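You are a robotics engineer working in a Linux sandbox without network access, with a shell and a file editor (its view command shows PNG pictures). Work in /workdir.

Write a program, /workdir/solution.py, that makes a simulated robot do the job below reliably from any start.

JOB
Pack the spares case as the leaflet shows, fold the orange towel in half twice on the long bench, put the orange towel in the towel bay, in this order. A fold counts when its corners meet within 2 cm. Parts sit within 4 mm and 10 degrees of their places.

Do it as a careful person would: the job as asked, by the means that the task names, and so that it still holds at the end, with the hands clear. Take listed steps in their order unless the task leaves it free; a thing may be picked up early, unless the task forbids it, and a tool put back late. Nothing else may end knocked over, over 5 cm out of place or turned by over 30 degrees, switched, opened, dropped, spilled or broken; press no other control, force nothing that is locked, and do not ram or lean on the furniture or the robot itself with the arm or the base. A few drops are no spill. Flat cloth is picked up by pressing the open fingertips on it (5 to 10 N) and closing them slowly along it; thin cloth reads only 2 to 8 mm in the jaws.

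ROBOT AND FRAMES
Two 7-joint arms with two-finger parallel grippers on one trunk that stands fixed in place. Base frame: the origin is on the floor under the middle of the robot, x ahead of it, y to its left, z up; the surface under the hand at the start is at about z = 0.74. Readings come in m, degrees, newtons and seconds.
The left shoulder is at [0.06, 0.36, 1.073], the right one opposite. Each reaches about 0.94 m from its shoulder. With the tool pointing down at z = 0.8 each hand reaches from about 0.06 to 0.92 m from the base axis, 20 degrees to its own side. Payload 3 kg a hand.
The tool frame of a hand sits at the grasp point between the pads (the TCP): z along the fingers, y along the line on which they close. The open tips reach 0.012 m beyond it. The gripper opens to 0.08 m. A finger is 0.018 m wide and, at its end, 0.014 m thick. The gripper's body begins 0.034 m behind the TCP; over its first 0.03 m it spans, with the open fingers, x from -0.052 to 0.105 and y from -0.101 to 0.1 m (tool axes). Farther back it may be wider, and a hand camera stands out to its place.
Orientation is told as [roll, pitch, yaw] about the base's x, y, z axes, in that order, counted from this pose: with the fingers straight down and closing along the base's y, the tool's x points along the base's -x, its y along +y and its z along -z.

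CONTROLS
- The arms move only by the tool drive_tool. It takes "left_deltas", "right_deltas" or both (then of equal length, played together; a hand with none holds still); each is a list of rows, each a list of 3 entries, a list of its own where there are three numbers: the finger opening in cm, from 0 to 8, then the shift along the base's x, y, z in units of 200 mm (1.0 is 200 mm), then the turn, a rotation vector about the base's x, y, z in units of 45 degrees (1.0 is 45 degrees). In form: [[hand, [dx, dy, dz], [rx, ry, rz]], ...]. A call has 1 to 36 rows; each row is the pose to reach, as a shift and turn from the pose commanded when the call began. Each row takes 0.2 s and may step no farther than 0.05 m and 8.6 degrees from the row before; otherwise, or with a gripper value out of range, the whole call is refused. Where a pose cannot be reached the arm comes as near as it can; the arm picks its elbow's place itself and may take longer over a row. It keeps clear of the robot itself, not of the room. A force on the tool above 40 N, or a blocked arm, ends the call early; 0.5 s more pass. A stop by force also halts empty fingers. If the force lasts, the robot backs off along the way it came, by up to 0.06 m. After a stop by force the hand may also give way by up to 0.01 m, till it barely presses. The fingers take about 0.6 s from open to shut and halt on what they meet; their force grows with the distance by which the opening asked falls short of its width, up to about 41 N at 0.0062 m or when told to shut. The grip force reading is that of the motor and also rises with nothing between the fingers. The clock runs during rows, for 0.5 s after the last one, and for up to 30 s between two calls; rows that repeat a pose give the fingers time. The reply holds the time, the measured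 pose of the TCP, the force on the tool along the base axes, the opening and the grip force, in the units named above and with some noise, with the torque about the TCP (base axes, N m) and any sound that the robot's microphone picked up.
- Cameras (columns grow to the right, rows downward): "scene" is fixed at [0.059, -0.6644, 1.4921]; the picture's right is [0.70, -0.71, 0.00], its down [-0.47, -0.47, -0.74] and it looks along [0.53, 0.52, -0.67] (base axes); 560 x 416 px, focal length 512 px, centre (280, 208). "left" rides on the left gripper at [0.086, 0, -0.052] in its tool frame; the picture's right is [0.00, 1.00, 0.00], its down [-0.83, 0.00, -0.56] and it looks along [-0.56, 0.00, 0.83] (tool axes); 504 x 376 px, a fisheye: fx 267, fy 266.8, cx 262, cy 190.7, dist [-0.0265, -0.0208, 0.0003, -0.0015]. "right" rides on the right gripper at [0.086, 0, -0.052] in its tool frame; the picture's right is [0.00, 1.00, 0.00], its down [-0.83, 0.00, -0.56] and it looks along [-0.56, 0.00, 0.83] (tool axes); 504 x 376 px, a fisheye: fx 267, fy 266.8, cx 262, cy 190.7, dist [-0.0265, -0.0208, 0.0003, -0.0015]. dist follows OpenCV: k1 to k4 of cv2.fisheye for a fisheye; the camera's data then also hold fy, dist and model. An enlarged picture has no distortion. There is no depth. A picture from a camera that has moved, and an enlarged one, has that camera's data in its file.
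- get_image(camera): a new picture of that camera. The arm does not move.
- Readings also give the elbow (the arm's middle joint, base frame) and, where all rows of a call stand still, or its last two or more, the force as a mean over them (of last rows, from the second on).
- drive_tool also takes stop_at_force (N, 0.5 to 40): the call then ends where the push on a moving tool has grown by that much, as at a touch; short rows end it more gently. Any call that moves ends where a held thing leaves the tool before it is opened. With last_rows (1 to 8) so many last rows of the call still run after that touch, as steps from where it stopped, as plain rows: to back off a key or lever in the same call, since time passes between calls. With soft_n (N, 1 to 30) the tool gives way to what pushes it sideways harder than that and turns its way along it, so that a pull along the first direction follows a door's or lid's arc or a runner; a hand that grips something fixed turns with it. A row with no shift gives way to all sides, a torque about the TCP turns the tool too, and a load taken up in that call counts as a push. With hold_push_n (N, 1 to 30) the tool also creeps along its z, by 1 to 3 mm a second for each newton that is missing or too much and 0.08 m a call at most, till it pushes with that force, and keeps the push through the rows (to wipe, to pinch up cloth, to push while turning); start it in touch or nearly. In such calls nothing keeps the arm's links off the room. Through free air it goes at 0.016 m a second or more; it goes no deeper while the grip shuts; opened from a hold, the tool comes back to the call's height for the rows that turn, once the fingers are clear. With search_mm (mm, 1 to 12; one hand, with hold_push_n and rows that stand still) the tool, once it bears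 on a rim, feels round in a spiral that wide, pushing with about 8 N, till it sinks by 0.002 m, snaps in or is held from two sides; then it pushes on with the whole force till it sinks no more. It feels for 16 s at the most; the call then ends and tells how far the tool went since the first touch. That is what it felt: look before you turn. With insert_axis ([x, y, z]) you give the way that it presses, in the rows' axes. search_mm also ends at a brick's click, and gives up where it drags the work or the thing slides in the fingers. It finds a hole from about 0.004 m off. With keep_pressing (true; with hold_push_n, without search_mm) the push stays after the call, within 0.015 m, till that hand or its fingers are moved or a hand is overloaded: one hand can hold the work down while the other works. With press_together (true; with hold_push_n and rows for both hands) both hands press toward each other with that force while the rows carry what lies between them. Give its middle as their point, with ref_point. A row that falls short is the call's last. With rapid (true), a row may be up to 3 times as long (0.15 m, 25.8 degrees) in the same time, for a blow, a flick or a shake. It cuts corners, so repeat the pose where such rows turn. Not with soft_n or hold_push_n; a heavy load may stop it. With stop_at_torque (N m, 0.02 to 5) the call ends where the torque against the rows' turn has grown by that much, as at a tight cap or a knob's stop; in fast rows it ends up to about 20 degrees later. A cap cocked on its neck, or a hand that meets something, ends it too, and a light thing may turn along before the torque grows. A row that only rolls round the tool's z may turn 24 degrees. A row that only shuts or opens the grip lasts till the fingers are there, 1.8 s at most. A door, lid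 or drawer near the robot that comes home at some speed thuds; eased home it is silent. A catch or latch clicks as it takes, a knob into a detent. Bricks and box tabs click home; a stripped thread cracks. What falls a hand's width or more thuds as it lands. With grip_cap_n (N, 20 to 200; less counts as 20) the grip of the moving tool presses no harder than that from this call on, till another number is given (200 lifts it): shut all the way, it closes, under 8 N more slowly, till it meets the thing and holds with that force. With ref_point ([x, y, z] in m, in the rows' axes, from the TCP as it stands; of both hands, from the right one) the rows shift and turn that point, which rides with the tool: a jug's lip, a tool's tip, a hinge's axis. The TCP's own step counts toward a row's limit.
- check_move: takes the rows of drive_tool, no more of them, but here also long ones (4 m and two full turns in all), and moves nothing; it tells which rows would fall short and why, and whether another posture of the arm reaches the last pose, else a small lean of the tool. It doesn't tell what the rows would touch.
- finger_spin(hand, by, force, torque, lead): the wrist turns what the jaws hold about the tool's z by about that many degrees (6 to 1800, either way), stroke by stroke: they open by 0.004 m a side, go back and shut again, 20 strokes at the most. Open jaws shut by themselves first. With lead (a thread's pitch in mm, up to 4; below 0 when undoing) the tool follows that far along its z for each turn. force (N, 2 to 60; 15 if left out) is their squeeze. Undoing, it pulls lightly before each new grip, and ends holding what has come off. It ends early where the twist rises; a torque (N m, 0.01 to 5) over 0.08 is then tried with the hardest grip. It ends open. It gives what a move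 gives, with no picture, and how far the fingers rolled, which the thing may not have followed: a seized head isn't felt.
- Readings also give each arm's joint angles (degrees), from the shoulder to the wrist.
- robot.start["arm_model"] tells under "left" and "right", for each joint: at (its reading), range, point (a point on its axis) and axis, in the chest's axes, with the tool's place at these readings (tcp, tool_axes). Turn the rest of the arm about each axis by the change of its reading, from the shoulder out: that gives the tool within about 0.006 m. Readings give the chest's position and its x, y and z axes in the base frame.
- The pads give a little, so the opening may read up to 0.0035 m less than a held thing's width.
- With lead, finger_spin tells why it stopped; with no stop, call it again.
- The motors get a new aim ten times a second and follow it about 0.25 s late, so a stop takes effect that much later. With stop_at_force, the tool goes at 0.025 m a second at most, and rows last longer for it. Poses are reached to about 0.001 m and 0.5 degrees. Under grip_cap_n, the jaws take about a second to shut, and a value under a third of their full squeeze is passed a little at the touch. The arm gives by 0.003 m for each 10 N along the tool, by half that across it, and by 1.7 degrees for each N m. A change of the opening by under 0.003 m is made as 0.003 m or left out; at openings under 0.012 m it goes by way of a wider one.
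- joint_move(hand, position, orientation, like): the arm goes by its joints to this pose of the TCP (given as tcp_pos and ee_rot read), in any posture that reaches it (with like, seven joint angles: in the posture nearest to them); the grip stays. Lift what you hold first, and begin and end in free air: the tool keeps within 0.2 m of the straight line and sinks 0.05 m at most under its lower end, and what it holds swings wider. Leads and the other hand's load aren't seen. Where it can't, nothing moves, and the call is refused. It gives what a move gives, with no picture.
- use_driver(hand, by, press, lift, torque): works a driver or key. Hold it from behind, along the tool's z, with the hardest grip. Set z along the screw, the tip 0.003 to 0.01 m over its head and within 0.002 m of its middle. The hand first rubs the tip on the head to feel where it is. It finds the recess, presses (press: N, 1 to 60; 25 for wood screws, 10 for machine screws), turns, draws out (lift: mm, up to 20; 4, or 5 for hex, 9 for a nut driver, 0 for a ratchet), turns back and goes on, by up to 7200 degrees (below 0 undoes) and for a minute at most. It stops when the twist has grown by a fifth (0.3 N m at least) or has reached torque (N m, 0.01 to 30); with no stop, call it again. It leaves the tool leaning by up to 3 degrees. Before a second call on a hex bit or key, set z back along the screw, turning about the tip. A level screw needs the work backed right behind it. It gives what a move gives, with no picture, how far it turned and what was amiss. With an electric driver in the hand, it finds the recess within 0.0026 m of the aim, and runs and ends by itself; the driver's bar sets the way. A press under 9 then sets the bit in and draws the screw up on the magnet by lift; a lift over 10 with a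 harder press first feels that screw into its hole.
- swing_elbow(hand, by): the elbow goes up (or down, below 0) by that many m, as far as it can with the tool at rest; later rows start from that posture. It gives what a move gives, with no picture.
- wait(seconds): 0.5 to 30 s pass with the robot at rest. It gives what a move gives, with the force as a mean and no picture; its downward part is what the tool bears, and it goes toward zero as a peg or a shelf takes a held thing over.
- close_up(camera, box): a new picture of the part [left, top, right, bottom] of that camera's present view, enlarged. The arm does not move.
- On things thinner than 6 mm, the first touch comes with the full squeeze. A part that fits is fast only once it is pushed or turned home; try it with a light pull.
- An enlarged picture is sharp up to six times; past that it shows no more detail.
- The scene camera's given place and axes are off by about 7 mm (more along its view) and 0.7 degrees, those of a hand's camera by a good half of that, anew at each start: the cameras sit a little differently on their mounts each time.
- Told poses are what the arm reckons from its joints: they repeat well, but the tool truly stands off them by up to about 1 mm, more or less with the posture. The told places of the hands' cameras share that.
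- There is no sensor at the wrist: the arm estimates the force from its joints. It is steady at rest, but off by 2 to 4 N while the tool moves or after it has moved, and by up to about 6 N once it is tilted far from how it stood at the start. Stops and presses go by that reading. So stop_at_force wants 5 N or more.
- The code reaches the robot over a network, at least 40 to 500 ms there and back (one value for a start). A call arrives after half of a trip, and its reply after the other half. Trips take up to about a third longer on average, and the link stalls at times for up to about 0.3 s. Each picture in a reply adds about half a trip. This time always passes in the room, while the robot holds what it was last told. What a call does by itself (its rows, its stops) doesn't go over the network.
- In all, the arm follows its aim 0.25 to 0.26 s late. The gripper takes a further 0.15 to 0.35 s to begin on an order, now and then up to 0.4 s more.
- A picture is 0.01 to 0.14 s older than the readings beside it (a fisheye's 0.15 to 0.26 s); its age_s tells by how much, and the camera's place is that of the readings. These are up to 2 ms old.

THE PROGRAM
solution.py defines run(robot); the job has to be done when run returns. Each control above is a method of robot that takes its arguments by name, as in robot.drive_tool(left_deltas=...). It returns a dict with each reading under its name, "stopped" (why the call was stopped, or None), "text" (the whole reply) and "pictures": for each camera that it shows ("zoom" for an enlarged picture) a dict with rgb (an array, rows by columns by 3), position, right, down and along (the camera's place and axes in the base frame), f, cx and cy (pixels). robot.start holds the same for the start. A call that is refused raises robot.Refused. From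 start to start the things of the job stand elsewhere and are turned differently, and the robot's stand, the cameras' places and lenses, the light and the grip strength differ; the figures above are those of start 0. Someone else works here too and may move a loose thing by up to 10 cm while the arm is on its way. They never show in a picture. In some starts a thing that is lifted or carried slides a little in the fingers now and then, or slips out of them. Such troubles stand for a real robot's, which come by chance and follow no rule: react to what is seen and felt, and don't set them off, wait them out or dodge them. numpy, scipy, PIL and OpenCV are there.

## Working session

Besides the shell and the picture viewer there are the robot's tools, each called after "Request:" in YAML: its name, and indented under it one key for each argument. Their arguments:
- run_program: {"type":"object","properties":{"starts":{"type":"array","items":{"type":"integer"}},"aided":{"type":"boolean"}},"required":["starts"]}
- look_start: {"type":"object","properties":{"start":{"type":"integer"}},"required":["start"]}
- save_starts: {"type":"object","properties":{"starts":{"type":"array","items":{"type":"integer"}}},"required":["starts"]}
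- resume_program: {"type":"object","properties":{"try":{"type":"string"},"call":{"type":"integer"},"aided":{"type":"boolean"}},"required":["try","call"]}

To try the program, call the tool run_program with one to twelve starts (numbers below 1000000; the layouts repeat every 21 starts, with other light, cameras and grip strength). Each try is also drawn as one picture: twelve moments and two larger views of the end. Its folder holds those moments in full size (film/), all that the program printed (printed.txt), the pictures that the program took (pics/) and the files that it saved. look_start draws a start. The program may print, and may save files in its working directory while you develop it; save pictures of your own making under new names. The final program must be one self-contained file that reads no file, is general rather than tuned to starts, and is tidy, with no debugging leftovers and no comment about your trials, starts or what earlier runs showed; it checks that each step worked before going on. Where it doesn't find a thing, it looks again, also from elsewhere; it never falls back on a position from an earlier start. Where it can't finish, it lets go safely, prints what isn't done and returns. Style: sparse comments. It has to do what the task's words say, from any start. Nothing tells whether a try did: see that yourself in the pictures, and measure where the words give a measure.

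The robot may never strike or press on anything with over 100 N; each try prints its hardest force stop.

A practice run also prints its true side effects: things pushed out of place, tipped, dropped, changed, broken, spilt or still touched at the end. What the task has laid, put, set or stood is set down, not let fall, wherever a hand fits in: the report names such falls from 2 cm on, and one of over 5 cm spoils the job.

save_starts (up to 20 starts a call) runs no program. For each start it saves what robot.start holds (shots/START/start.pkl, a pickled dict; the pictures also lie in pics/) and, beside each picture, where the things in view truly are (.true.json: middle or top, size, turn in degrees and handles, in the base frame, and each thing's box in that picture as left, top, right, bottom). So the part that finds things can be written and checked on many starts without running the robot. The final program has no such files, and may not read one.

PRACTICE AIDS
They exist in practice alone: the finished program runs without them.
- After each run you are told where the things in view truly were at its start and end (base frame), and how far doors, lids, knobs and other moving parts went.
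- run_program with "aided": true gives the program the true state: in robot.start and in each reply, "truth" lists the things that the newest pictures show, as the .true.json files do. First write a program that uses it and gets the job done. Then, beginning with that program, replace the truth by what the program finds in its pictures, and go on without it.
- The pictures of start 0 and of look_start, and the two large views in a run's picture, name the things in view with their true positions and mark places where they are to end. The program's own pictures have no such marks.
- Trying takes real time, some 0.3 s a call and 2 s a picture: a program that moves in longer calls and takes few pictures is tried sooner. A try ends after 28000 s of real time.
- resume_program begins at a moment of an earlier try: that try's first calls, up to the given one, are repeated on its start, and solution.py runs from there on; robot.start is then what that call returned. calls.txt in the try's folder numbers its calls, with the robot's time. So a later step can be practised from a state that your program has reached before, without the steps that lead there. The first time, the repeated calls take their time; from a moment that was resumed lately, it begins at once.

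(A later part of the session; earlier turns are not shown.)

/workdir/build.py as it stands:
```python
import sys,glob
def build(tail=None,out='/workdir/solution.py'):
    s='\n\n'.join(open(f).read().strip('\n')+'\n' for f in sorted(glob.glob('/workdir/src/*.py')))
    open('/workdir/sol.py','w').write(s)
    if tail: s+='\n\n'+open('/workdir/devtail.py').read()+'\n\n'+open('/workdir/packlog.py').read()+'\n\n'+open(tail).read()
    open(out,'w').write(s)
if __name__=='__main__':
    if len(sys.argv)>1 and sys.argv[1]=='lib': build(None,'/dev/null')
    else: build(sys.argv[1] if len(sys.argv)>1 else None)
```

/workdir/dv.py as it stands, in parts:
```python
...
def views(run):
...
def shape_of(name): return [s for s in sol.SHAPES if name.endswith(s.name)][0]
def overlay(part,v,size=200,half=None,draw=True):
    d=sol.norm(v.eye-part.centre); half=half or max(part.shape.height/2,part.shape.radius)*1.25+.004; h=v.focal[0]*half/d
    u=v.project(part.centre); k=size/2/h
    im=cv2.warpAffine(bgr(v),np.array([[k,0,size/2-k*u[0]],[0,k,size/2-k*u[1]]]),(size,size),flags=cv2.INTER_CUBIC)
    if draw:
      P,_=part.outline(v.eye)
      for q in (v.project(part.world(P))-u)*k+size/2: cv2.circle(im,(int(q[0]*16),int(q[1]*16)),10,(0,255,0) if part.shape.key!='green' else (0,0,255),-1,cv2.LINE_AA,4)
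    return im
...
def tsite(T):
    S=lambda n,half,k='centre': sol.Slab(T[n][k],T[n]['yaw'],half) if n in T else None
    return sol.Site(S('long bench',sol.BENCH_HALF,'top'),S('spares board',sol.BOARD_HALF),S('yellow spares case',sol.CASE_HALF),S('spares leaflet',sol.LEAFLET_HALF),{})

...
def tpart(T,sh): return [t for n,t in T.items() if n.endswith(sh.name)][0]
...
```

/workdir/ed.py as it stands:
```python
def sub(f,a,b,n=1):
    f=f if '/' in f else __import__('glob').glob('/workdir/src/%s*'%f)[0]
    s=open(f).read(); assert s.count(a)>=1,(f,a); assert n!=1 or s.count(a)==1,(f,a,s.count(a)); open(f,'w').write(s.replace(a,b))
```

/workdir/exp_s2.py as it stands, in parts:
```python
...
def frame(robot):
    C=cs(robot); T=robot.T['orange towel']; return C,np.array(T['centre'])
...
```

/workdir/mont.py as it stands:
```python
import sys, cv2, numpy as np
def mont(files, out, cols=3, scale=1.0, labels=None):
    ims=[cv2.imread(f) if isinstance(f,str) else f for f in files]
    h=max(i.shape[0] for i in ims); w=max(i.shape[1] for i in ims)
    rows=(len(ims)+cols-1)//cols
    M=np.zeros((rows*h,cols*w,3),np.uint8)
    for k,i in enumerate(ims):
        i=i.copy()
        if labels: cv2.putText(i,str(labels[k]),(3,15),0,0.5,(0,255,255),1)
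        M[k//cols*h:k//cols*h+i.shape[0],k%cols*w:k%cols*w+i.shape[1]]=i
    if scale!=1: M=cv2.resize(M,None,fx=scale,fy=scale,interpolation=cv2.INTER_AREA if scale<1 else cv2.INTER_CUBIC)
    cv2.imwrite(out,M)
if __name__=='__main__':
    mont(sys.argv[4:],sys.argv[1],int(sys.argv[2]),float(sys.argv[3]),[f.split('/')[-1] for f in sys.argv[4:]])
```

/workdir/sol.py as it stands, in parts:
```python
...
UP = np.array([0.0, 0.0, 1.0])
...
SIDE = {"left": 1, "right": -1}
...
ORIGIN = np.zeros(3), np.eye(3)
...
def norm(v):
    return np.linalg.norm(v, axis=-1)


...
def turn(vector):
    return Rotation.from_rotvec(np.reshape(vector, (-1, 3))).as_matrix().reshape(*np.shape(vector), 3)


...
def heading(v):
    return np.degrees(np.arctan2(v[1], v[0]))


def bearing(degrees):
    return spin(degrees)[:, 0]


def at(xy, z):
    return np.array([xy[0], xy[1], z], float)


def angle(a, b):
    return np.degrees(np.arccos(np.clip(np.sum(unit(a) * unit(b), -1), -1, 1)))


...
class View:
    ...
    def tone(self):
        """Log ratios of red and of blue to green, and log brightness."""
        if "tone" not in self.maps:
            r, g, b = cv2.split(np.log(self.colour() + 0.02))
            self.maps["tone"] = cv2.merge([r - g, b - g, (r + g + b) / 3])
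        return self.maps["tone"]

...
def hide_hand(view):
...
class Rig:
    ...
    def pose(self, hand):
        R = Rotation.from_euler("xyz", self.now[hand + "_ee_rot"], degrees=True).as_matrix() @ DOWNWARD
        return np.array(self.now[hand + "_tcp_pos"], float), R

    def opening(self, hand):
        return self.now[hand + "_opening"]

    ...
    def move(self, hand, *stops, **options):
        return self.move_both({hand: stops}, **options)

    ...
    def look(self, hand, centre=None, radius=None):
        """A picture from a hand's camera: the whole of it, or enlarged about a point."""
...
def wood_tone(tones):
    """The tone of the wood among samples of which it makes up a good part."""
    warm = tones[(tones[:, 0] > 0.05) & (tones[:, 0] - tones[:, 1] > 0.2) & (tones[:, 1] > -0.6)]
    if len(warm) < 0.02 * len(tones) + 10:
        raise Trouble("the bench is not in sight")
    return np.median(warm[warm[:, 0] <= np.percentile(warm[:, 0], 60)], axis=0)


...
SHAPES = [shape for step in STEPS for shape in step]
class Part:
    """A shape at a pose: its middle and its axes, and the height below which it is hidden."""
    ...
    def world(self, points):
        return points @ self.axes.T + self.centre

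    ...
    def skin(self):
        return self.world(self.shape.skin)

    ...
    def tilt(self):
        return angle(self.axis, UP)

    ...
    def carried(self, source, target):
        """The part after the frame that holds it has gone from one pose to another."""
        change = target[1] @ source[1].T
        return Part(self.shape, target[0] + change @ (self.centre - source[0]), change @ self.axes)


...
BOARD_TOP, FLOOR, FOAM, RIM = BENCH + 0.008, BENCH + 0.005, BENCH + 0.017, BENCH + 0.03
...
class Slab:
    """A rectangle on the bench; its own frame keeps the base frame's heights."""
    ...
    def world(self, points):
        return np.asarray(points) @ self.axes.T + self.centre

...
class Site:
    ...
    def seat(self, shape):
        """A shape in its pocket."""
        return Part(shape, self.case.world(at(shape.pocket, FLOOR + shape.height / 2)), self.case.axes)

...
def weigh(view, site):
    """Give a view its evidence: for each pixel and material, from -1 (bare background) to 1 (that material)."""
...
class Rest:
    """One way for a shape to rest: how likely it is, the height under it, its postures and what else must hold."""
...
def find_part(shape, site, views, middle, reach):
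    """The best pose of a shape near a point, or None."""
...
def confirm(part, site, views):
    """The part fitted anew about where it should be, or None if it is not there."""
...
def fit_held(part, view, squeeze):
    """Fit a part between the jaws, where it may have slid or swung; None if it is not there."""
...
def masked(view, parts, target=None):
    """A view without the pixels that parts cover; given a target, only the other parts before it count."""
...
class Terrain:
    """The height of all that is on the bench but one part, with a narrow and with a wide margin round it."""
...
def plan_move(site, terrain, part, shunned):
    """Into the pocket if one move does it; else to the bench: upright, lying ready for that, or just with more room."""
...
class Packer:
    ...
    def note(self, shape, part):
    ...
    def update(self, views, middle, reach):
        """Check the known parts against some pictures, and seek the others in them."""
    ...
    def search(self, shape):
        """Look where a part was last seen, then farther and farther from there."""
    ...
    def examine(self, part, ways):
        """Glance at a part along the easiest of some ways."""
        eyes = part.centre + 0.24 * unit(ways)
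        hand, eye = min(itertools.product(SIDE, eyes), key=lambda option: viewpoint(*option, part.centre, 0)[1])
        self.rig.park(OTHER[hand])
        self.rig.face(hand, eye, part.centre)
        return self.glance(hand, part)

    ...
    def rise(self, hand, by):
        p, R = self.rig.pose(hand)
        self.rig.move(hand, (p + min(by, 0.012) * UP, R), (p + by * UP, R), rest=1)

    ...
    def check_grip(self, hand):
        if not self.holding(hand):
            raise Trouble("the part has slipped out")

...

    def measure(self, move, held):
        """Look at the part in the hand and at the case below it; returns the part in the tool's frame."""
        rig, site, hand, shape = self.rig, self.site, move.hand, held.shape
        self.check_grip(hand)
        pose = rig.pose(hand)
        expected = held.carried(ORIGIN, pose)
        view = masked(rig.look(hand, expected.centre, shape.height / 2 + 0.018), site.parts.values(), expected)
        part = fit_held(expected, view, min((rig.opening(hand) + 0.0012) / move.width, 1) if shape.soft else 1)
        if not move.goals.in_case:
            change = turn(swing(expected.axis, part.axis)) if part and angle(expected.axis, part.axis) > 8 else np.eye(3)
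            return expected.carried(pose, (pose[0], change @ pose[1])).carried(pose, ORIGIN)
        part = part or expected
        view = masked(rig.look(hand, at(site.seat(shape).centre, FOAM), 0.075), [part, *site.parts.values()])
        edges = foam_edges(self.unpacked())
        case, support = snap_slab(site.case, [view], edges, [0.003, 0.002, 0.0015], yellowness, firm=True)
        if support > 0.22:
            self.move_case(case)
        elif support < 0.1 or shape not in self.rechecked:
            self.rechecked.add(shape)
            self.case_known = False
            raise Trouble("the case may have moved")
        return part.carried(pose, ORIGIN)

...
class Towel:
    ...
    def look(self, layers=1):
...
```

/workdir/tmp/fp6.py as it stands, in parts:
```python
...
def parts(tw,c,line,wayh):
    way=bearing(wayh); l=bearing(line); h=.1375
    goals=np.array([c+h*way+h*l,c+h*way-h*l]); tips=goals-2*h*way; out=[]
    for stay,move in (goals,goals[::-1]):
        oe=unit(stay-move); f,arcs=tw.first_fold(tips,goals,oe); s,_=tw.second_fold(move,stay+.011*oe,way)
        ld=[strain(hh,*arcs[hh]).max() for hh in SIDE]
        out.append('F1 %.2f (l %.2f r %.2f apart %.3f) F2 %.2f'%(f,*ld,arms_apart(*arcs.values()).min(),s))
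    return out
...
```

```bash
cd /workdir && cat src/20_shapes.py | sed -n 1,140p; sed -n 60,120p dv.py; cat tmp/p4.py
```

```text
# ---------------------------------------------------------------- the parts

MATERIALS = ["blue", "orange", "green", "pink", "red", "teal", "brass", "purple", "black", "white", "steel", "hole"]
TWO_FACED = "brass", "purple"


class Shape:
    """A part turned from a profile of (height, radius, stretch along x, material up to the next row), in mm."""

    def __init__(self, name, pocket, key, profile):
        self.name = name
        self.pocket = np.array(pocket) / 1000
        self.key = key
        self.materials = [row[3] for row in profile[:-1]]
        self.z, self.r, self.stretch = np.array([row[:3] for row in profile], float).T / 1000
        self.height = self.z.max()
        self.z -= self.height / 2
        self.radius = (self.r + self.stretch).max()
        self.round = not self.stretch.any()
        self.soft = key == "pink"
        self.rings = np.array([self.ring(i, np.radians(np.arange(7.5, 360, 15))) for i in range(len(self.z))])
        self.levels = np.linspace(-self.height / 2, self.height / 2, 140)
        rising = self.z + 1e-9 * np.arange(len(self.z))
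        self.widths = [np.interp(self.levels.clip(rising[0] + 1e-5, rising[-1] - 1e-5), rising, w)
                       for w in (self.r, self.stretch)]
        self.skin = np.concatenate([self.level_ring(z) for z in np.linspace(-0.5, 0.5, int(self.height / 0.006) + 2)
                                    * self.height] + [self.rings[self.r.argmax(), ::2], [[0, 0, self.height / 2]]])
        self.dots, self.normals, self.kinds = self.surface()

    def ring(self, i, t):
        c = np.cos(t)
        return np.c_[np.sign(c) * self.stretch[i] + self.r[i] * c, self.r[i] * np.sin(t), np.full(len(t), self.z[i])]

    def width_at(self, z):
        return [np.interp(z, self.levels, w) for w in self.widths]

    def depth(self, axes):
        """How far the shape reaches below its middle in some axes."""
        return -(self.rings.reshape(-1, 3) @ axes[2]).min()

    def level_ring(self, z):
        r, stretch = self.width_at(z)
        t = np.radians(np.arange(15, 360, 30))
        return np.c_[np.sign(np.cos(t)) * stretch + r * np.cos(t), r * np.sin(t), np.full(len(t), z)]

    def holds(self, points, margin=0.0):
        r, stretch = self.width_at(points[..., 2])
        off = np.hypot(np.maximum(np.abs(points[..., 0]) - stretch, 0), points[..., 1])
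        return (np.abs(points[..., 2]) < self.height / 2 + margin) & (off < r + margin)

    def facing(self, i, t, eye):
        """Positive where the band above row i faces the eye."""
        dz, dr, ds = (w[i + 1] - w[i] for w in (self.z, self.r, self.stretch))
        normals = np.c_[np.cos(t) * dz, np.sin(t) * dz, -dr - np.abs(np.cos(t)) * ds]
        return np.sum(unit(normals) * unit(eye - self.ring(i, t)), 1)

    def outline(self, eye):
        """Points and tangents of the edges that show from an eye, all in the part's own frame."""
        points, tangents = [], []
        fine = np.radians(np.arange(1.0, 362, 2))
        for i, material in enumerate(self.materials):
            if material == "lug":
                break
            length = self.z[i + 1] - self.z[i]
            if length > 0.002:
                front = self.facing(i, fine, eye) > 0
                t = fine[:-1][front[1:] != front[:-1]] + np.radians(1)
                count = int(length / 0.0015)
                for a, b in zip(self.ring(i, t), self.ring(i + 1, t)):
                    points.append(a + (b - a) * (np.arange(count)[:, None] + 0.5) / count)
                    tangents.append(np.tile(unit(b - a), (count, 1)))
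        for i in range(1, len(self.materials)):
            below, above = self.materials[i - 1:i + 1]
            if below == "lug":
                break
            count = int(np.pi * self.r[i] / 0.003) * 4
            t = (np.arange(count) + 0.5) * 2 * np.pi / count
            ring, along = self.ring(i, t), np.c_[-np.sin(t), np.cos(t), 0 * t]
            if self.stretch[i]:
                side = np.tile(np.linspace(-0.9, 0.9, 10) * self.stretch[i], 2)
                t = np.r_[t, np.repeat([np.pi / 2, -np.pi / 2], 10)]
                ring = np.r_[ring, np.c_[side, self.r[i] * np.sin(t[count:]), np.full(20, self.z[i])]]
                along = np.r_[along, np.tile([1.0, 0, 0], (20, 1))]
            lower, upper = self.facing(i - 1, t, eye) > 0, self.facing(i, t, eye) > 0
            shown = (lower != upper) | (lower & (below != above) & (above != "lug"))
            points.append(ring[shown])
            tangents.append(along[shown])
        points, tangents = np.concatenate(points), np.concatenate(tangents)
        ray = points[:, None] + unit(eye - points)[:, None] * np.arange(0.001, 0.06, 0.0015)[:, None]
        free = ~self.holds(ray, -0.0003).any(1)
        return points[free], tangents[free]

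    def surface(self):
        """Sample points with their normals (as long as the area they stand for) and their materials."""
        spacing = np.sqrt(self.radius * (self.height + self.radius)) / 6.5
        points, normals, kinds = [], [], []
        for i, material in enumerate(self.materials):
            dz, dr, ds = (w[i + 1] - w[i] for w in (self.z, self.r, self.stretch))
            rows = max(round(np.hypot(dz, dr) / spacing), 1)
            for row, share in enumerate((np.arange(rows) + 0.5) / rows):
                r, stretch = self.r[i] + share * dr, self.stretch[i] + share * ds
                count = max(round((2 * np.pi * r + 4 * stretch) / spacing), 3)
                t = (np.arange(count) + row / 2) * 2 * np.pi / count
                points.append(np.c_[(r + stretch) * np.cos(t), r * np.sin(t), np.full(count, self.z[i] + share * dz)])
                normals.append(np.c_[dz * r * np.cos(t), dz * (r + stretch) * np.sin(t),
                                     np.full(count, -dr * (r + stretch / 2))] * 2 * np.pi / count / rows)
                kinds += [self.key if material == "lug" else material] * count
                if material == "lug" and dz:
                    normals[-1] *= np.abs(np.cos(t))[:, None] > 0.7
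        return np.concatenate(points), np.concatenate(normals), np.array([MATERIALS.index(kind) for kind in kinds])


def turned(*rows):
    return [(z, r, 0, material) for z, r, material in rows]


# The leaflet's steps 2 to 4, with each part's pocket in the case's frame (x, y, half width; mm).
STEPS = [[
    Shape("line spool", (60, -41, 22.2), "blue", turned(
        (0, 0, "hole"), (0, 8.9, "blue"), (0, 20.5, "blue"), (3.6, 20.5, "blue"), (3.6, 17.9, "white"), (22.3, 17.9, "blue"),
        (22.3, 20.5, "blue"), (26, 20.5, "blue"), (26, 8.9, "hole"), (26, 0, None))),
    Shape("seal pot", (0, -41, 17), "orange", turned(
        (0, 0, "white"), (0, 15.3, "white"), (30.9, 15.3, "orange"), (40, 15.4, "orange"), (40, 0, None))),
    Shape("grease pot", (-62, -41, 21), "green", turned(
        (0, 0, "white"), (0, 19.3, "white"), (23, 19.3, "green"), (32, 19.4, "green"), (32, 0, None))),
], [
    Shape("mouthpiece", (-58, -97, 9.5), "pink", [
        (0, 0, 6.8, "hole"), (0, 5, 6.8, "pink"), (0, 8.2, 6.8, "pink"), (20, 8.2, 6.8, "pink"),
        (28.3, 11.5, 13.3, "pink"), (29.5, 11.5, 13.3, "lug"), (29.5, 3, 18, "lug"), (39, 3, 18, "lug"), (39, 0, 18, None)]),
    Shape("marker beacon", (62, -97, 12.5), "red", turned(
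        (0, 0, "black"), (0, 10.9, "black"), (36.7, 10.9, "steel"), (43.8, 11.5, "steel"), (45, 9.9, "red"), (54, 10, "red"),
        (58.8, 8.4, "red"), (61.4, 5, "red"), (62.2, 0, None))),
    Shape("defog bottle", (6, -97, 15.3), "teal", turned(
        (0, 0, "teal"), (0, 12, "teal"), (1.7, 13.8, "teal"), (45.3, 13.8, "teal"), (54.7, 8.2, "white"),
        (69, 8.3, "white"), (69, 0, None))),
], [
    Shape("valve insert", (25, -145, 12.6), "brass", turned(
        (0, 0, "hole"), (0, 4.5, "brass"), (0, 9.6, "brass"), (1.2, 11.1, "brass"), (24, 11.1, "brass"), (24, 8.5, "black"),
        (24, 6.5, "brass"), (24, 4.4, "hole"), (24, 0, None))),
    Shape("valve stopper", (-25, -145, 12.6), "black", turned(
        M[h],sup=sol.fit_mount([v for v in V[:6] if v.hand==h])
        for v in V:
            if v.hand==h: v.remount(M[h]); sol.hide_hand(v); v.sup=sup
    return V,M

def dataset(s):
    run,site,M=pickle.load(open('/workdir/tmp/sites.pkl','rb'))[s]; V=views(run)
    for v in V: v.remount(M[v.hand]); sol.hide_hand(v)
    return V,site,V[-1].truth
def tpart(T,sh): return [t for n,t in T.items() if n.endswith(sh.name)][0]
LAYOUTS=[s for s in range(21) if s!=2]
import sys; sys.path.insert(0,'/workdir')
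from dv import *
from sol import *
import time
S=pickle.load(open('tmp/sites.pkl','rb'))
site=S[16][1]; site.parts={sh:site.seat(sh) for sh in SHAPES}
def show(part):
    t=time.time(); m=plan_move(site,Terrain(site,part.shape),part,[])
    return 'NONE' if not m else '%s c%.1f w%.0f/%.0f lean%.0f'%(m.hand[0],m.cost,m.width*1000,m.girth*1000,angle(m.pose[1][:,2],-UP))
sh=shape_of('valve stopper')
f=open('runs/103_start16/parts.pkl','rb'); L=[]
while True:
    try: L.append(pickle.load(f))
    except EOFError: break
for k in [l for l in L if l[1]=='valve stopper' and l[2][0]>0.7]:
    part=site.parts[sh]=Part(sh,k[2],k[3]); print(show(part))
site.parts[sh]=site.seat(sh)
rng=np.random.default_rng(0)
for sh in SHAPES:
    keep=site.parts[sh]; out=[]
    for a in (0,25,50,90):
        ax=spin(site.leaflet.yaw+a)@lean(90)@spin(0 if sh.round else 90); p=Part(sh,np.zeros(3),ax)
        ext=(p.skin()@site.leaflet.axes[:,1]).max()
        p=site.parts[sh]=Part(sh,site.leaflet.world([rng.uniform(-.15,.15),-.091-ext+.003,BENCH+sh.depth(ax)]),ax); out.append(show(p))
    site.parts[sh]=keep; print(sh.name,out)
```

```bash
cd /workdir && sed -n 140,205p src/20_shapes.py; cat src/30_site.py | sed -n 1,73p; cat > tmp/n1.py <<'E'
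import sys,time; sys.path.insert(0,'/workdir')
from dv import *
from sol import *
V=views('105_start25'); sel=[v for v in V if v.n in (275,328,330,332)]
T=sel[-1].truth; print(tpart(T,shape_of('inflator nipple')))
ims=[]
for v in sel:
    t=tpart(T,shape_of('inflator nipple')); p=Part(shape_of('inflator nipple'),np.array(t['centre']),np.eye(3))
    ims.append(overlay(p,v,400,.04,False))
cv2.imwrite('tmp/o.png',np.hstack(ims))
E
python3 tmp/n1.py
```

```text
    Shape("valve stopper", (-25, -145, 12.6), "black", turned(
        (0, 0, "black"), (0, 9.6, "black"), (1.5, 10.9, "black"), (15.8, 10.9, "black"), (15.8, 14.6, "black"),
        (29.2, 14.6, "black"), (30, 13.6, "black"), (30, 0, None))),
    Shape("inflator nipple", (68, -145, 9.2), "steel", turned(
        (0, 0, "steel"), (0, 5, "steel"), (9, 5, "steel"), (9, 7.7, "steel"), (27.5, 7.7, "steel"), (29, 4.4, "steel"),
        (43, 4.2, "steel"), (43, 1.8, "hole"), (43, 0, None))),
    Shape("torch battery", (-68, -145, 10.5), "purple", turned(
        (0, 0, "hole"), (0, 6, "purple"), (0, 9, "purple"), (64.5, 9, "purple"), (64.5, 5.5, "hole"),
        (64.5, 0, None))),
]]
SHAPES = [shape for step in STEPS for shape in step]


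class Part:
    """A shape at a pose: its middle and its axes, and the height below which it is hidden."""

    def __init__(self, shape, centre, axes, sunk=0.0):
        self.shape, self.centre, self.axes, self.sunk = shape, np.array(centre, float), axes, sunk
        self.axis = axes[:, 2]
        self.support = self.score = 0.0

    def world(self, points):
        return points @ self.axes.T + self.centre

    def local(self, points):
        return (points - self.centre) @ np.linalg.inv(self.axes).T

    def skin(self):
        return self.world(self.shape.skin)

    def bottom(self):
        return self.centre[2] - self.shape.depth(self.axes)

    def tilt(self):
        return angle(self.axis, UP)

    def moved(self, x):
        return Part(self.shape, self.centre + x[:3], turn(x[3:6]) @ self.axes, self.sunk)

    def outline(self, eye):
        points, tangents = self.shape.outline(self.local(eye))
        shown = self.world(points)[:, 2] > self.sunk
        return points[shown], tangents[shown]

    def carried(self, source, target):
        """The part after the frame that holds it has gone from one pose to another."""
        change = target[1] @ source[1].T
        return Part(self.shape, target[0] + change @ (self.centre - source[0]), change @ self.axes)


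def snap_part(part, views, reaches, prior):
    """Fit a part, with a little leeway in its proportions, to the edges in views; prior(part) gives further residuals."""
    def outline(x, view):
        return *part.moved(x).outline(view.eye), norm(view.eye - part.centre)

    def project(x, view, points):
        girth = 1 + x[6] + x[7] * points[:, 2] / part.shape.height
        return view.project(part.moved(x).world(points * np.c_[girth, girth, np.full(len(girth), 1 + x[8])]))

    def held_back(x):
        return np.r_[x[:3] / 0.02, x[3:6] / 0.5, x[6:] / [0.006, 0.006, 0.003], prior(part.moved(x))]

    x, support = snap(np.zeros(9), views, outline, project, reaches, held_back)
    found = part.moved(x)
    found.support = mean_support(support)
    return found
# ---------------------------------------------------------------- the bench and what stands on it

BENCH_HALF, BOARD_HALF, CASE_HALF, LEAFLET_HALF = (0.95, 0.399), (0.08, 0.155), (0.098, 0.176), (0.21, 0.095)
BOARD_TOP, FLOOR, FOAM, RIM = BENCH + 0.008, BENCH + 0.005, BENCH + 0.017, BENCH + 0.03
BAY, FOAM_MIDDLE, FOAM_HALF = np.array([0, 0.082, FLOOR]), np.array([0, -0.091, 0]), np.array([0.094, 0.08])


class Slab:
    """A rectangle on the bench; its own frame keeps the base frame's heights."""

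    def __init__(self, centre, yaw, half):
        self.centre, self.yaw, self.half = at(centre, 0), yaw, np.array(half)
        self.axes = spin(yaw)

    def world(self, points):
        return np.asarray(points) @ self.axes.T + self.centre

    def local(self, points):
        return (points - self.centre) @ self.axes

    def distance(self, points):
        d = np.abs(self.local(points)[..., :2]) - self.half
        return norm(np.maximum(d, 0)) + np.minimum(d.max(-1), 0)

    def corners(self, z):
        return self.world(box_corners([*-self.half, z], [*self.half, z]))

    def border(self, z, spacing=0.008):
        return self.world(rounded_box(*self.half, 0.002, spacing)[0] + z * UP)


class Site:
    """Where things are. The case's y points to its towel bay, the bench's and the leaflet's away from the robot."""

    def __init__(self, bench, board, case, leaflet, wood):
        self.bench, self.board, self.case, self.leaflet, self.wood = bench, board, case, leaflet, wood
        self.parts = {}
        self.towel = np.zeros((0, 3))

    def seat(self, shape):
        """A shape in its pocket."""
        return Part(shape, self.case.world(at(shape.pocket, FLOOR + shape.height / 2)), self.case.axes)

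    def seated(self, part):
        seat = self.seat(part.shape)
        askew = 0 if part.shape.round else 90 - abs(90 - angle(part.axes[:, 0], seat.axes[:, 0]))
        return norm(part.centre - seat.centre) < 0.005 and max(part.tilt(), askew) < 7

    def leaflet_face(self):
        return self.leaflet.world([[x, -0.095 + 0.134 * t, BENCH + 0.265 * t]
                                   for x in np.linspace(-0.21, 0.21, 22) for t in np.linspace(0, 1, 16)])

    def leaflet_hull(self):
        return self.leaflet.world([[x, y, z] for x in (-0.225, 0.225)
                                   for y, z in ((-0.105, BENCH), (0.11, BENCH), (0.04, BENCH + 0.28))])

    def obstacles(self):
        divider = [[x, -0.009, RIM] for x in np.arange(-0.09, 0.1, 0.008)]
        points = [self.case.border(RIM), self.case.border(RIM - 0.012), self.case.world(divider)]
        points += [Slab(self.board.centre, self.board.yaw, self.board.half - inset).border(BOARD_TOP) for inset in (0, 0.02)]
        if self.leaflet:
            points.append(self.leaflet_face())
        return np.concatenate(points + [part.skin() for part in self.parts.values()])

    def room(self, points):
        """The distance to the nearest thing that stands on the bench, or to its edge."""
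        slabs = [slab.distance(points) for slab in (self.board, self.case, self.leaflet) if slab]
        return np.min(slabs + [-self.bench.distance(points)], axis=0)

    def spots(self, spacing=0.015):
        """A grid of free points on the bench in front of the robot."""
        grid = np.array([[x, y, BENCH] for x in np.arange(0.3, 0.85, spacing) for y in np.arange(-0.4, 0.3, spacing)])
        return grid[self.room(grid) > 0.03]
{'name': 'inflator nipple', 'centre': [0.535, -0.407, 0.766], 'size': [0.016, 0.016, 0.043], 'yaw': -62.0, 'tilt': 27, 'foot_top_z': [0.742, 0.79]}
```

View /workdir/tmp/o.png

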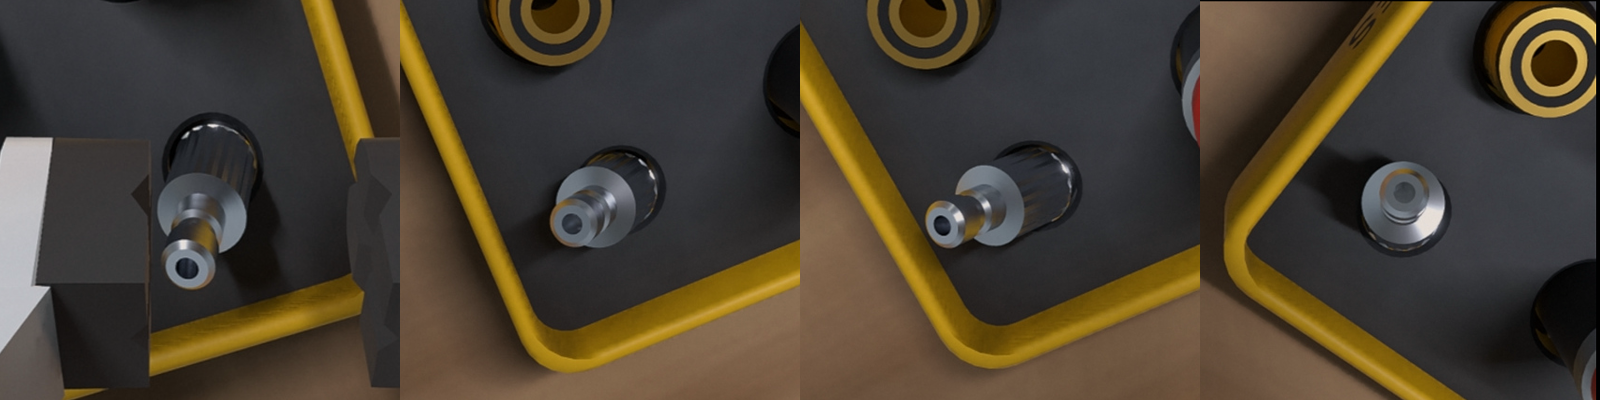

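```bash
cd /workdir && cat ed.py; cat > tmp/n2.py <<'E'
import sys,time; sys.path.insert(0,'/workdir')
from dv import *
from sol import *
import sol
V=views('105_start25'); sel=[v for v in V if v.n in (275,328,330,332)]
T={}
for v in V: T.update(v.truth)
site=tsite(T); sh=shape_of('inflator nipple')
c=site.case
if norm((site.seat(sh).centre-[.539,-.403,0])[:2])>.02: site.case=Slab(c.centre,c.yaw+180,c.half)
print(site.seat(sh).centre)
site.case=Slab(site.case.centre+at(np.array([.5393,-.4025,0])-site.seat(sh).centre,0),site.case.yaw,c.half)
site.parts={s:site.seat(s) for s in SHAPES if s is not sh}
site.wood={h:wood_tone(V[6].tone()[150:300].reshape(-1,3)) for h in SIDE}
ims=[]
for v in sel:
    hide_hand(v); weigh(v,site); v=masked(v,site.parts.values(),site.seat(sh)); t=time.time()
    p=find_part(sh,site,[v],site.seat(sh).centre,.05); q=confirm(site.seat(sh),site,[v])
    print(v.n,p and (p.centre.round(4),round(p.tilt()),round(heading(p.axis)),round(p.score,2),round(p.contour,2),round(p.match,2)),q and q.score,'%.1fs'%(time.time()-t))
    if p:
        ims.append(overlay(p,v,400,.04)); site.parts[sh]=p
        try:
            m=plan_move(site,Terrain(site,sh),p,[]); print('  plan',m and (m.hand,round(m.cost,2),m.goals.in_case,angle(m.pose[1][:,2],-UP)))
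        except Exception as e: print('  EXC',e)
        del site.parts[sh]
cv2.imwrite('tmp/o.png',np.hstack(ims))
E
python3 tmp/n2.py
python3 - <<'E'
import sys; sys.path.insert(0,'/workdir')
from ed import sub
sub('40','''    for best in np.argsort(-score.max(1))[:9 if dim else 1]:''','''    for best in np.argsort(-score.max(1))[:9 if rest.sunk and shape.key in ("black", "steel") else 1]:''')
sub('50','''for hand in SIDE], axis=(0, 1))''','''for hand in SIDE],
                             axis=(0, 1), initial=np.inf)''')
E
python3 build.py lib; python3 tmp/n2.py
```

```text
def sub(f,a,b,n=1):
    f=f if '/' in f else __import__('glob').glob('/workdir/src/%s*'%f)[0]
    s=open(f).read(); assert s.count(a)>=1,(f,a); assert n!=1 or s.count(a)==1,(f,a,s.count(a)); open(f,'w').write(s.replace(a,b))
[ 0.53747086 -0.40231361  0.7665    ]
275 (array([ 0.5379, -0.3815,  0.7647]), 84, -49, np.float64(0.37), np.float64(0.13), np.float64(0.97)) 0.2545235573459036 0.3s
  plan ('right', np.float64(1.21), False, np.float64(22.431122228974495))
328 (array([ 0.5369, -0.4069,  0.7637]), 87, -92, np.float64(0.34), np.float64(0.29), np.float64(0.52)) None 0.3s
  plan ('right', np.float64(1.17), False, np.float64(3.3806024675194575))
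330 (array([ 0.5355, -0.4001,  0.7675]), 78, 87, np.float64(0.39), np.float64(0.34), np.float64(0.5)) None 0.3s
  plan ('right', np.float64(1.59), False, np.float64(16.670094276172673))
332 (array([ 0.5347, -0.4071,  0.7681]), 165, 55, np.float64(0.39), np.float64(0.36), np.float64(0.43)) None 0.2s
  EXC zero-size array to reduction operation minimum which has no identity
[ 0.53747086 -0.40231361  0.7665    ]
275 (array([ 0.5175, -0.3594,  0.7663]), 76, -43, np.float64(0.4), np.float64(0.16), np.float64(0.96)) 0.2545235573459036 0.9s
  plan ('right', np.float64(1.43), False, np.float64(0.00011459347208369784))
328 (array([ 0.5353, -0.4064,  0.7665]), 27, -132, np.float64(0.48), np.float64(0.47), np.float64(0.42)) None 1.1s
  plan ('right', np.float64(0.66), True, np.float64(3.331748398057188))
330 (array([ 0.5317, -0.3954,  0.7818]), 78, 87, np.float64(0.33), np.float64(0.29), np.float64(0.48)) None 1.1s
  plan ('right', np.float64(0.72), False, np.float64(32.22047465584464))
332 (array([ 0.533 , -0.4098,  0.7786]), 26, -132, np.float64(0.61), np.float64(0.61), np.float64(0.35)) None 0.7s
  plan ('right', np.float64(0.33), True, np.float64(26.46473592993727))
```

```bash
cd /workdir && python3 - <<'E'
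import sys; sys.path.insert(0,'/workdir')
from ed import sub
sub('40','''    if norm((spot - seat.centre)[:2]) < shape.radius + 0.01:
        found.append(Rest(-0.05, FLOOR, [seat.axes], seated, sunk=FOAM + 0.001))
''','''    def cocked(part):
        return (part.world((FOAM - part.centre[2]) / max(part.axis[2], 0.5) * UP) - seat.centre)[:2] / 0.003

    if norm((spot - seat.centre)[:2]) < shape.radius + 0.01:
        aslant = [turn(np.radians(24) * bearing(yaw)) @ seat.axes for yaw in range(0, 360, 40)]
        found += [Rest(-0.05, FLOOR, [seat.axes], seated, sunk=FOAM + 0.001),
                  Rest(-0.09, FLOOR + 0.002, aslant, cocked, give=0.004, sunk=FOAM + 0.001)]
''')
sub('40','''    spots += [seat.centre] * int(shape.key == "black" and norm(seat.centre - middle) < reach)''','''    spots += [seat.centre] * int(shape.key in FAINT and norm(seat.centre - middle) < reach)''')
sub('40','''rest.sunk and shape.key in ("black", "steel") else 1]''','''rest.sunk and shape.key in FAINT else 1]''')
sub('20','''TWO_FACED = "brass", "purple"
''','''TWO_FACED, FAINT = ("brass", "purple"), ("black", "steel")
''')
sub('55','''            for yaw in (180, 90, 270):
                if shape not in self.packed:
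                    self.examine(seat, [UP + 0.4 * bearing(yaw + by) for by in (0, -40, 40)])
''','''            found = [self.examine(seat, [UP + 0.4 * bearing(yaw + by) for by in (0, -40, 40)])
                     for yaw in (180, 90, 270) if shape not in self.packed]
            if shape not in self.packed:
                self.note(shape, max(filter(None, found), key=lambda part: part.score, default=None))
''')
E
python3 build.py lib; python3 tmp/n2.py; grep -h "confirm inflator" runs/10[35]_*/log.txt | grep "odds -0.05" | grep -v "ttilt 27" | sed 's/.*tilt \(.*\) sup.*ttilt/\1 ttilt/' | sort -k3 -n | head -20
```

```text
[ 0.53747086 -0.40231361  0.7665    ]
275 (array([ 0.5366, -0.4054,  0.7762]), 25, -134, np.float64(0.57), np.float64(0.52), np.float64(0.5)) 0.2545235573459036 2.1s
  plan ('right', np.float64(0.32), True, np.float64(24.814876187502907))
328 (array([ 0.5344, -0.4064,  0.7688]), 27, -132, np.float64(0.54), np.float64(0.52), np.float64(0.42)) None 2.2s
  plan ('right', np.float64(0.51), True, np.float64(27.320027411218852))
330 (array([ 0.5321, -0.4023,  0.7781]), 25, -136, np.float64(0.55), np.float64(0.55), np.float64(0.38)) None 1.9s
  plan ('right', np.float64(0.34), True, np.float64(24.973929096828538))
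332 (array([ 0.5346, -0.407 ,  0.7689]), 24, -129, np.float64(0.63), np.float64(0.59), np.float64(0.34)) None 1.6s
  plan ('right', np.float64(0.42), True, np.float64(23.626978792236454))
90.1 sc 0.35 con 0.35 m 0.14 odds -0.05 ttilt 90
0.0 sc 0.36 con 0.37 m 0.12 odds -0.05 ttilt 0
0.1 sc 0.36 con 0.31 m 0.25 odds -0.05 ttilt 0
0.1 sc 0.41 con 0.37 m 0.23 odds -0.05 ttilt 0
0.0 sc 0.42 con 0.37 m 0.25 odds -0.05 ttilt 0
0.0 sc 0.42 con 0.39 m 0.20 odds -0.05 ttilt 0
0.1 sc 0.42 con 0.36 m 0.29 odds -0.05 ttilt 0
0.0 sc 0.44 con 0.40 m 0.23 odds -0.05 ttilt 0
0.1 sc 0.45 con 0.40 m 0.26 odds -0.05 ttilt 0
0.1 sc 0.45 con 0.43 m 0.19 odds -0.05 ttilt 0
0.1 sc 0.46 con 0.40 m 0.26 odds -0.05 ttilt 0
0.1 sc 0.46 con 0.41 m 0.26 odds -0.05 ttilt 0
0.1 sc 0.46 con 0.42 m 0.23 odds -0.05 ttilt 0
92.7 sc 0.46 con 0.46 m 0.13 odds -0.05 ttilt 90
0.0 sc 0.47 con 0.42 m 0.26 odds -0.05 ttilt 0
0.0 sc 0.48 con 0.45 m 0.21 odds -0.05 ttilt 0
88.8 sc 0.48 con 0.44 m 0.22 odds -0.05 ttilt 90
0.1 sc 0.50 con 0.45 m 0.24 odds -0.05 ttilt 0
0.1 sc 0.51 con 0.40 m 0.40 odds -0.05 ttilt 0
87.8 sc 0.51 con 0.46 m 0.25 odds -0.05 ttilt 90
```

```bash
cd /workdir && python3 - <<'E'
import sys; sys.path.insert(0,'/workdir')
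from ed import sub
sub('55','''    def measure(self, move, held):
        """Look at the part in the hand and at the case below it; returns the part in the tool's frame."""
        rig, site, hand, shape = self.rig, self.site, move.hand, held.shape
        self.check_grip(hand)
        pose = rig.pose(hand)
        expected = held.carried(ORIGIN, pose)
        view = masked(rig.look(hand, expected.centre, shape.height / 2 + 0.018), site.parts.values(), expected)
        part = fit_held(expected, view, min((rig.opening(hand) + 0.0012) / move.width, 1) if shape.soft else 1)
        if not move.goals.in_case:
''','''    def in_hand(self, move, held):
        """Look at the part in the hand; returns it in the tool's frame, or None if it is not made out."""
        rig, hand, shape = self.rig, move.hand, held.shape
        self.check_grip(hand)
        expected = held.carried(ORIGIN, rig.pose(hand))
        view = masked(rig.look(hand, expected.centre, shape.height / 2 + 0.018), self.site.parts.values(), expected)
        part = fit_held(expected, view, min((rig.opening(hand) + 0.0012) / move.width, 1) if shape.soft else 1)
        return part and part.carried(view.tool, ORIGIN)

    def measure(self, move, held):
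        """Look at the part in the hand and at the case below it; returns the part in the tool's frame."""
        def slip(part):
            return norm(part.skin() - held.skin()).max()

        rig, site, hand, shape = self.rig, self.site, move.hand, held.shape
        pose, part = rig.pose(hand), self.in_hand(move, held) or held
        # Edges behind the part can feign a slip, so a large one has to show against another background too.
        if slip(part) > 0.006:
            self.rise(hand, 0.04)
            part = min(part, self.in_hand(move, held) or part, key=slip)
            rig.move(hand, pose, pace=0.5, rest=1)
        pose = rig.pose(hand)
        part, expected = part.carried(ORIGIN, pose), held.carried(ORIGIN, pose)
        if not move.goals.in_case:
''')
sub('55','''if part and angle(expected.axis, part.axis) > 8''','''if angle(expected.axis, part.axis) > 8''')
sub('55','''        part = part or expected
''','')
E
grep -h "  held" runs/10[35]_*/log.txt | python3 -c "
import sys,re,numpy as np
n=k=0
for l in sys.stdin:
    m=re.search(r'shift\(tool\) \[(.*?)\] swing ([\d.]+)',l)
    n+=1
    if not m: print(l.strip()); continue
    s=np.array(m.group(1).split(),float); d=np.linalg.norm(s)+.4*float(m.group(2))
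    if d>4: k+=1; print(re.sub(r'c\[.*?\]','',l.strip()))
print(k,n)"
```

```text
[106]   held marker beacon  tilt 9.8 sup 0.00 | err [ 0.  -1.2  4.3] ttilt 1 shift(tool) [3.7 0.1 1.3] swing 9.6 con 0.23
[151]   held defog bottle  tilt 1.7 sup 0.00 | err [ 0.1 -0.4  4.6] ttilt 2 shift(tool) [ 4.7  0.7 -0.5] swing 1.8 con 0.58
[218]   held None
[145]   held defog bottle  tilt 2.9 sup 0.00 | err [ 0.3 -0.5  5.4] ttilt 1 shift(tool) [ 6.4  0.2 -1.5] swing 2.9 con 0.47
[178]   held marker beacon  tilt 2.4 sup 0.00 | err [0.8 0.6 6.4] ttilt 2 shift(tool) [ 5.7 -0.1  0.3] swing 2.6 con 0.37
[205]   held defog bottle  tilt 1.3 sup 0.00 | err [ 0.  -0.3  0.6] ttilt 0 shift(tool) [ 1.  -0.3  4. ] swing 1.3 con 0.60
[245]   held None
[97]   held mouthpiece  tilt 4.0 sup 0.00 | err [-1.2 -1.3  2.9] ttilt 5 shift(tool) [ 3.   0.  -2.9] swing 3.8 con 0.14
[293]   held inflator nipple  tilt 1.0 sup 0.00 | err [-0.8  1.1 -5.2] ttilt 0 shift(tool) [-6.1 -0.1  2.9] swing 1.0 con 0.47
[83]   held seal pot  tilt 8.2 sup 0.00 | err [ 1.2 -1.2  3. ] ttilt 0 shift(tool) [ 0.3 -0.3 -4.7] swing 8.5 con 0.36
[268]   held inflator nipple  tilt 13.5 sup 0.00 | err [-2.3 -7.3 -0.2] ttilt 2 shift(tool) [-6.9 -0.1 -4.8] swing 13.6 con 0.07
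[82]   held None
[96]   held mouthpiece  tilt 8.2 sup 0.00 | err [-0.5 -3.7 -1.9] ttilt 8 shift(tool) [-2.6 -0.5  3.3] swing 8.0 con 0.11
[109]   held mouthpiece  tilt 3.7 sup 0.00 | err [ 2.1 -1.5  3.6] ttilt 1 shift(tool) [ 0.6  1.  -3.8] swing 3.8 con 0.16
[95]   held mouthpiece  tilt 3.5 sup 0.00 | err [ 1.2 -0.7  3.1] ttilt 7 shift(tool) [-4.4  0.1  0.5] swing 3.8 con 0.14
[124]   held defog bottle  tilt 0.9 sup 0.00 | err [-1.4 -1.   1.1] ttilt 0 shift(tool) [2.9 0.7 4.5] swing 0.8 con 0.67
[147]   held valve stopper  tilt 17.4 sup 0.00 | err [-5.2  2.6 -0.3] ttilt 14 shift(tool) [-7.4  0.3 -2.1] swing 17.5 con 0.30
14 256
```

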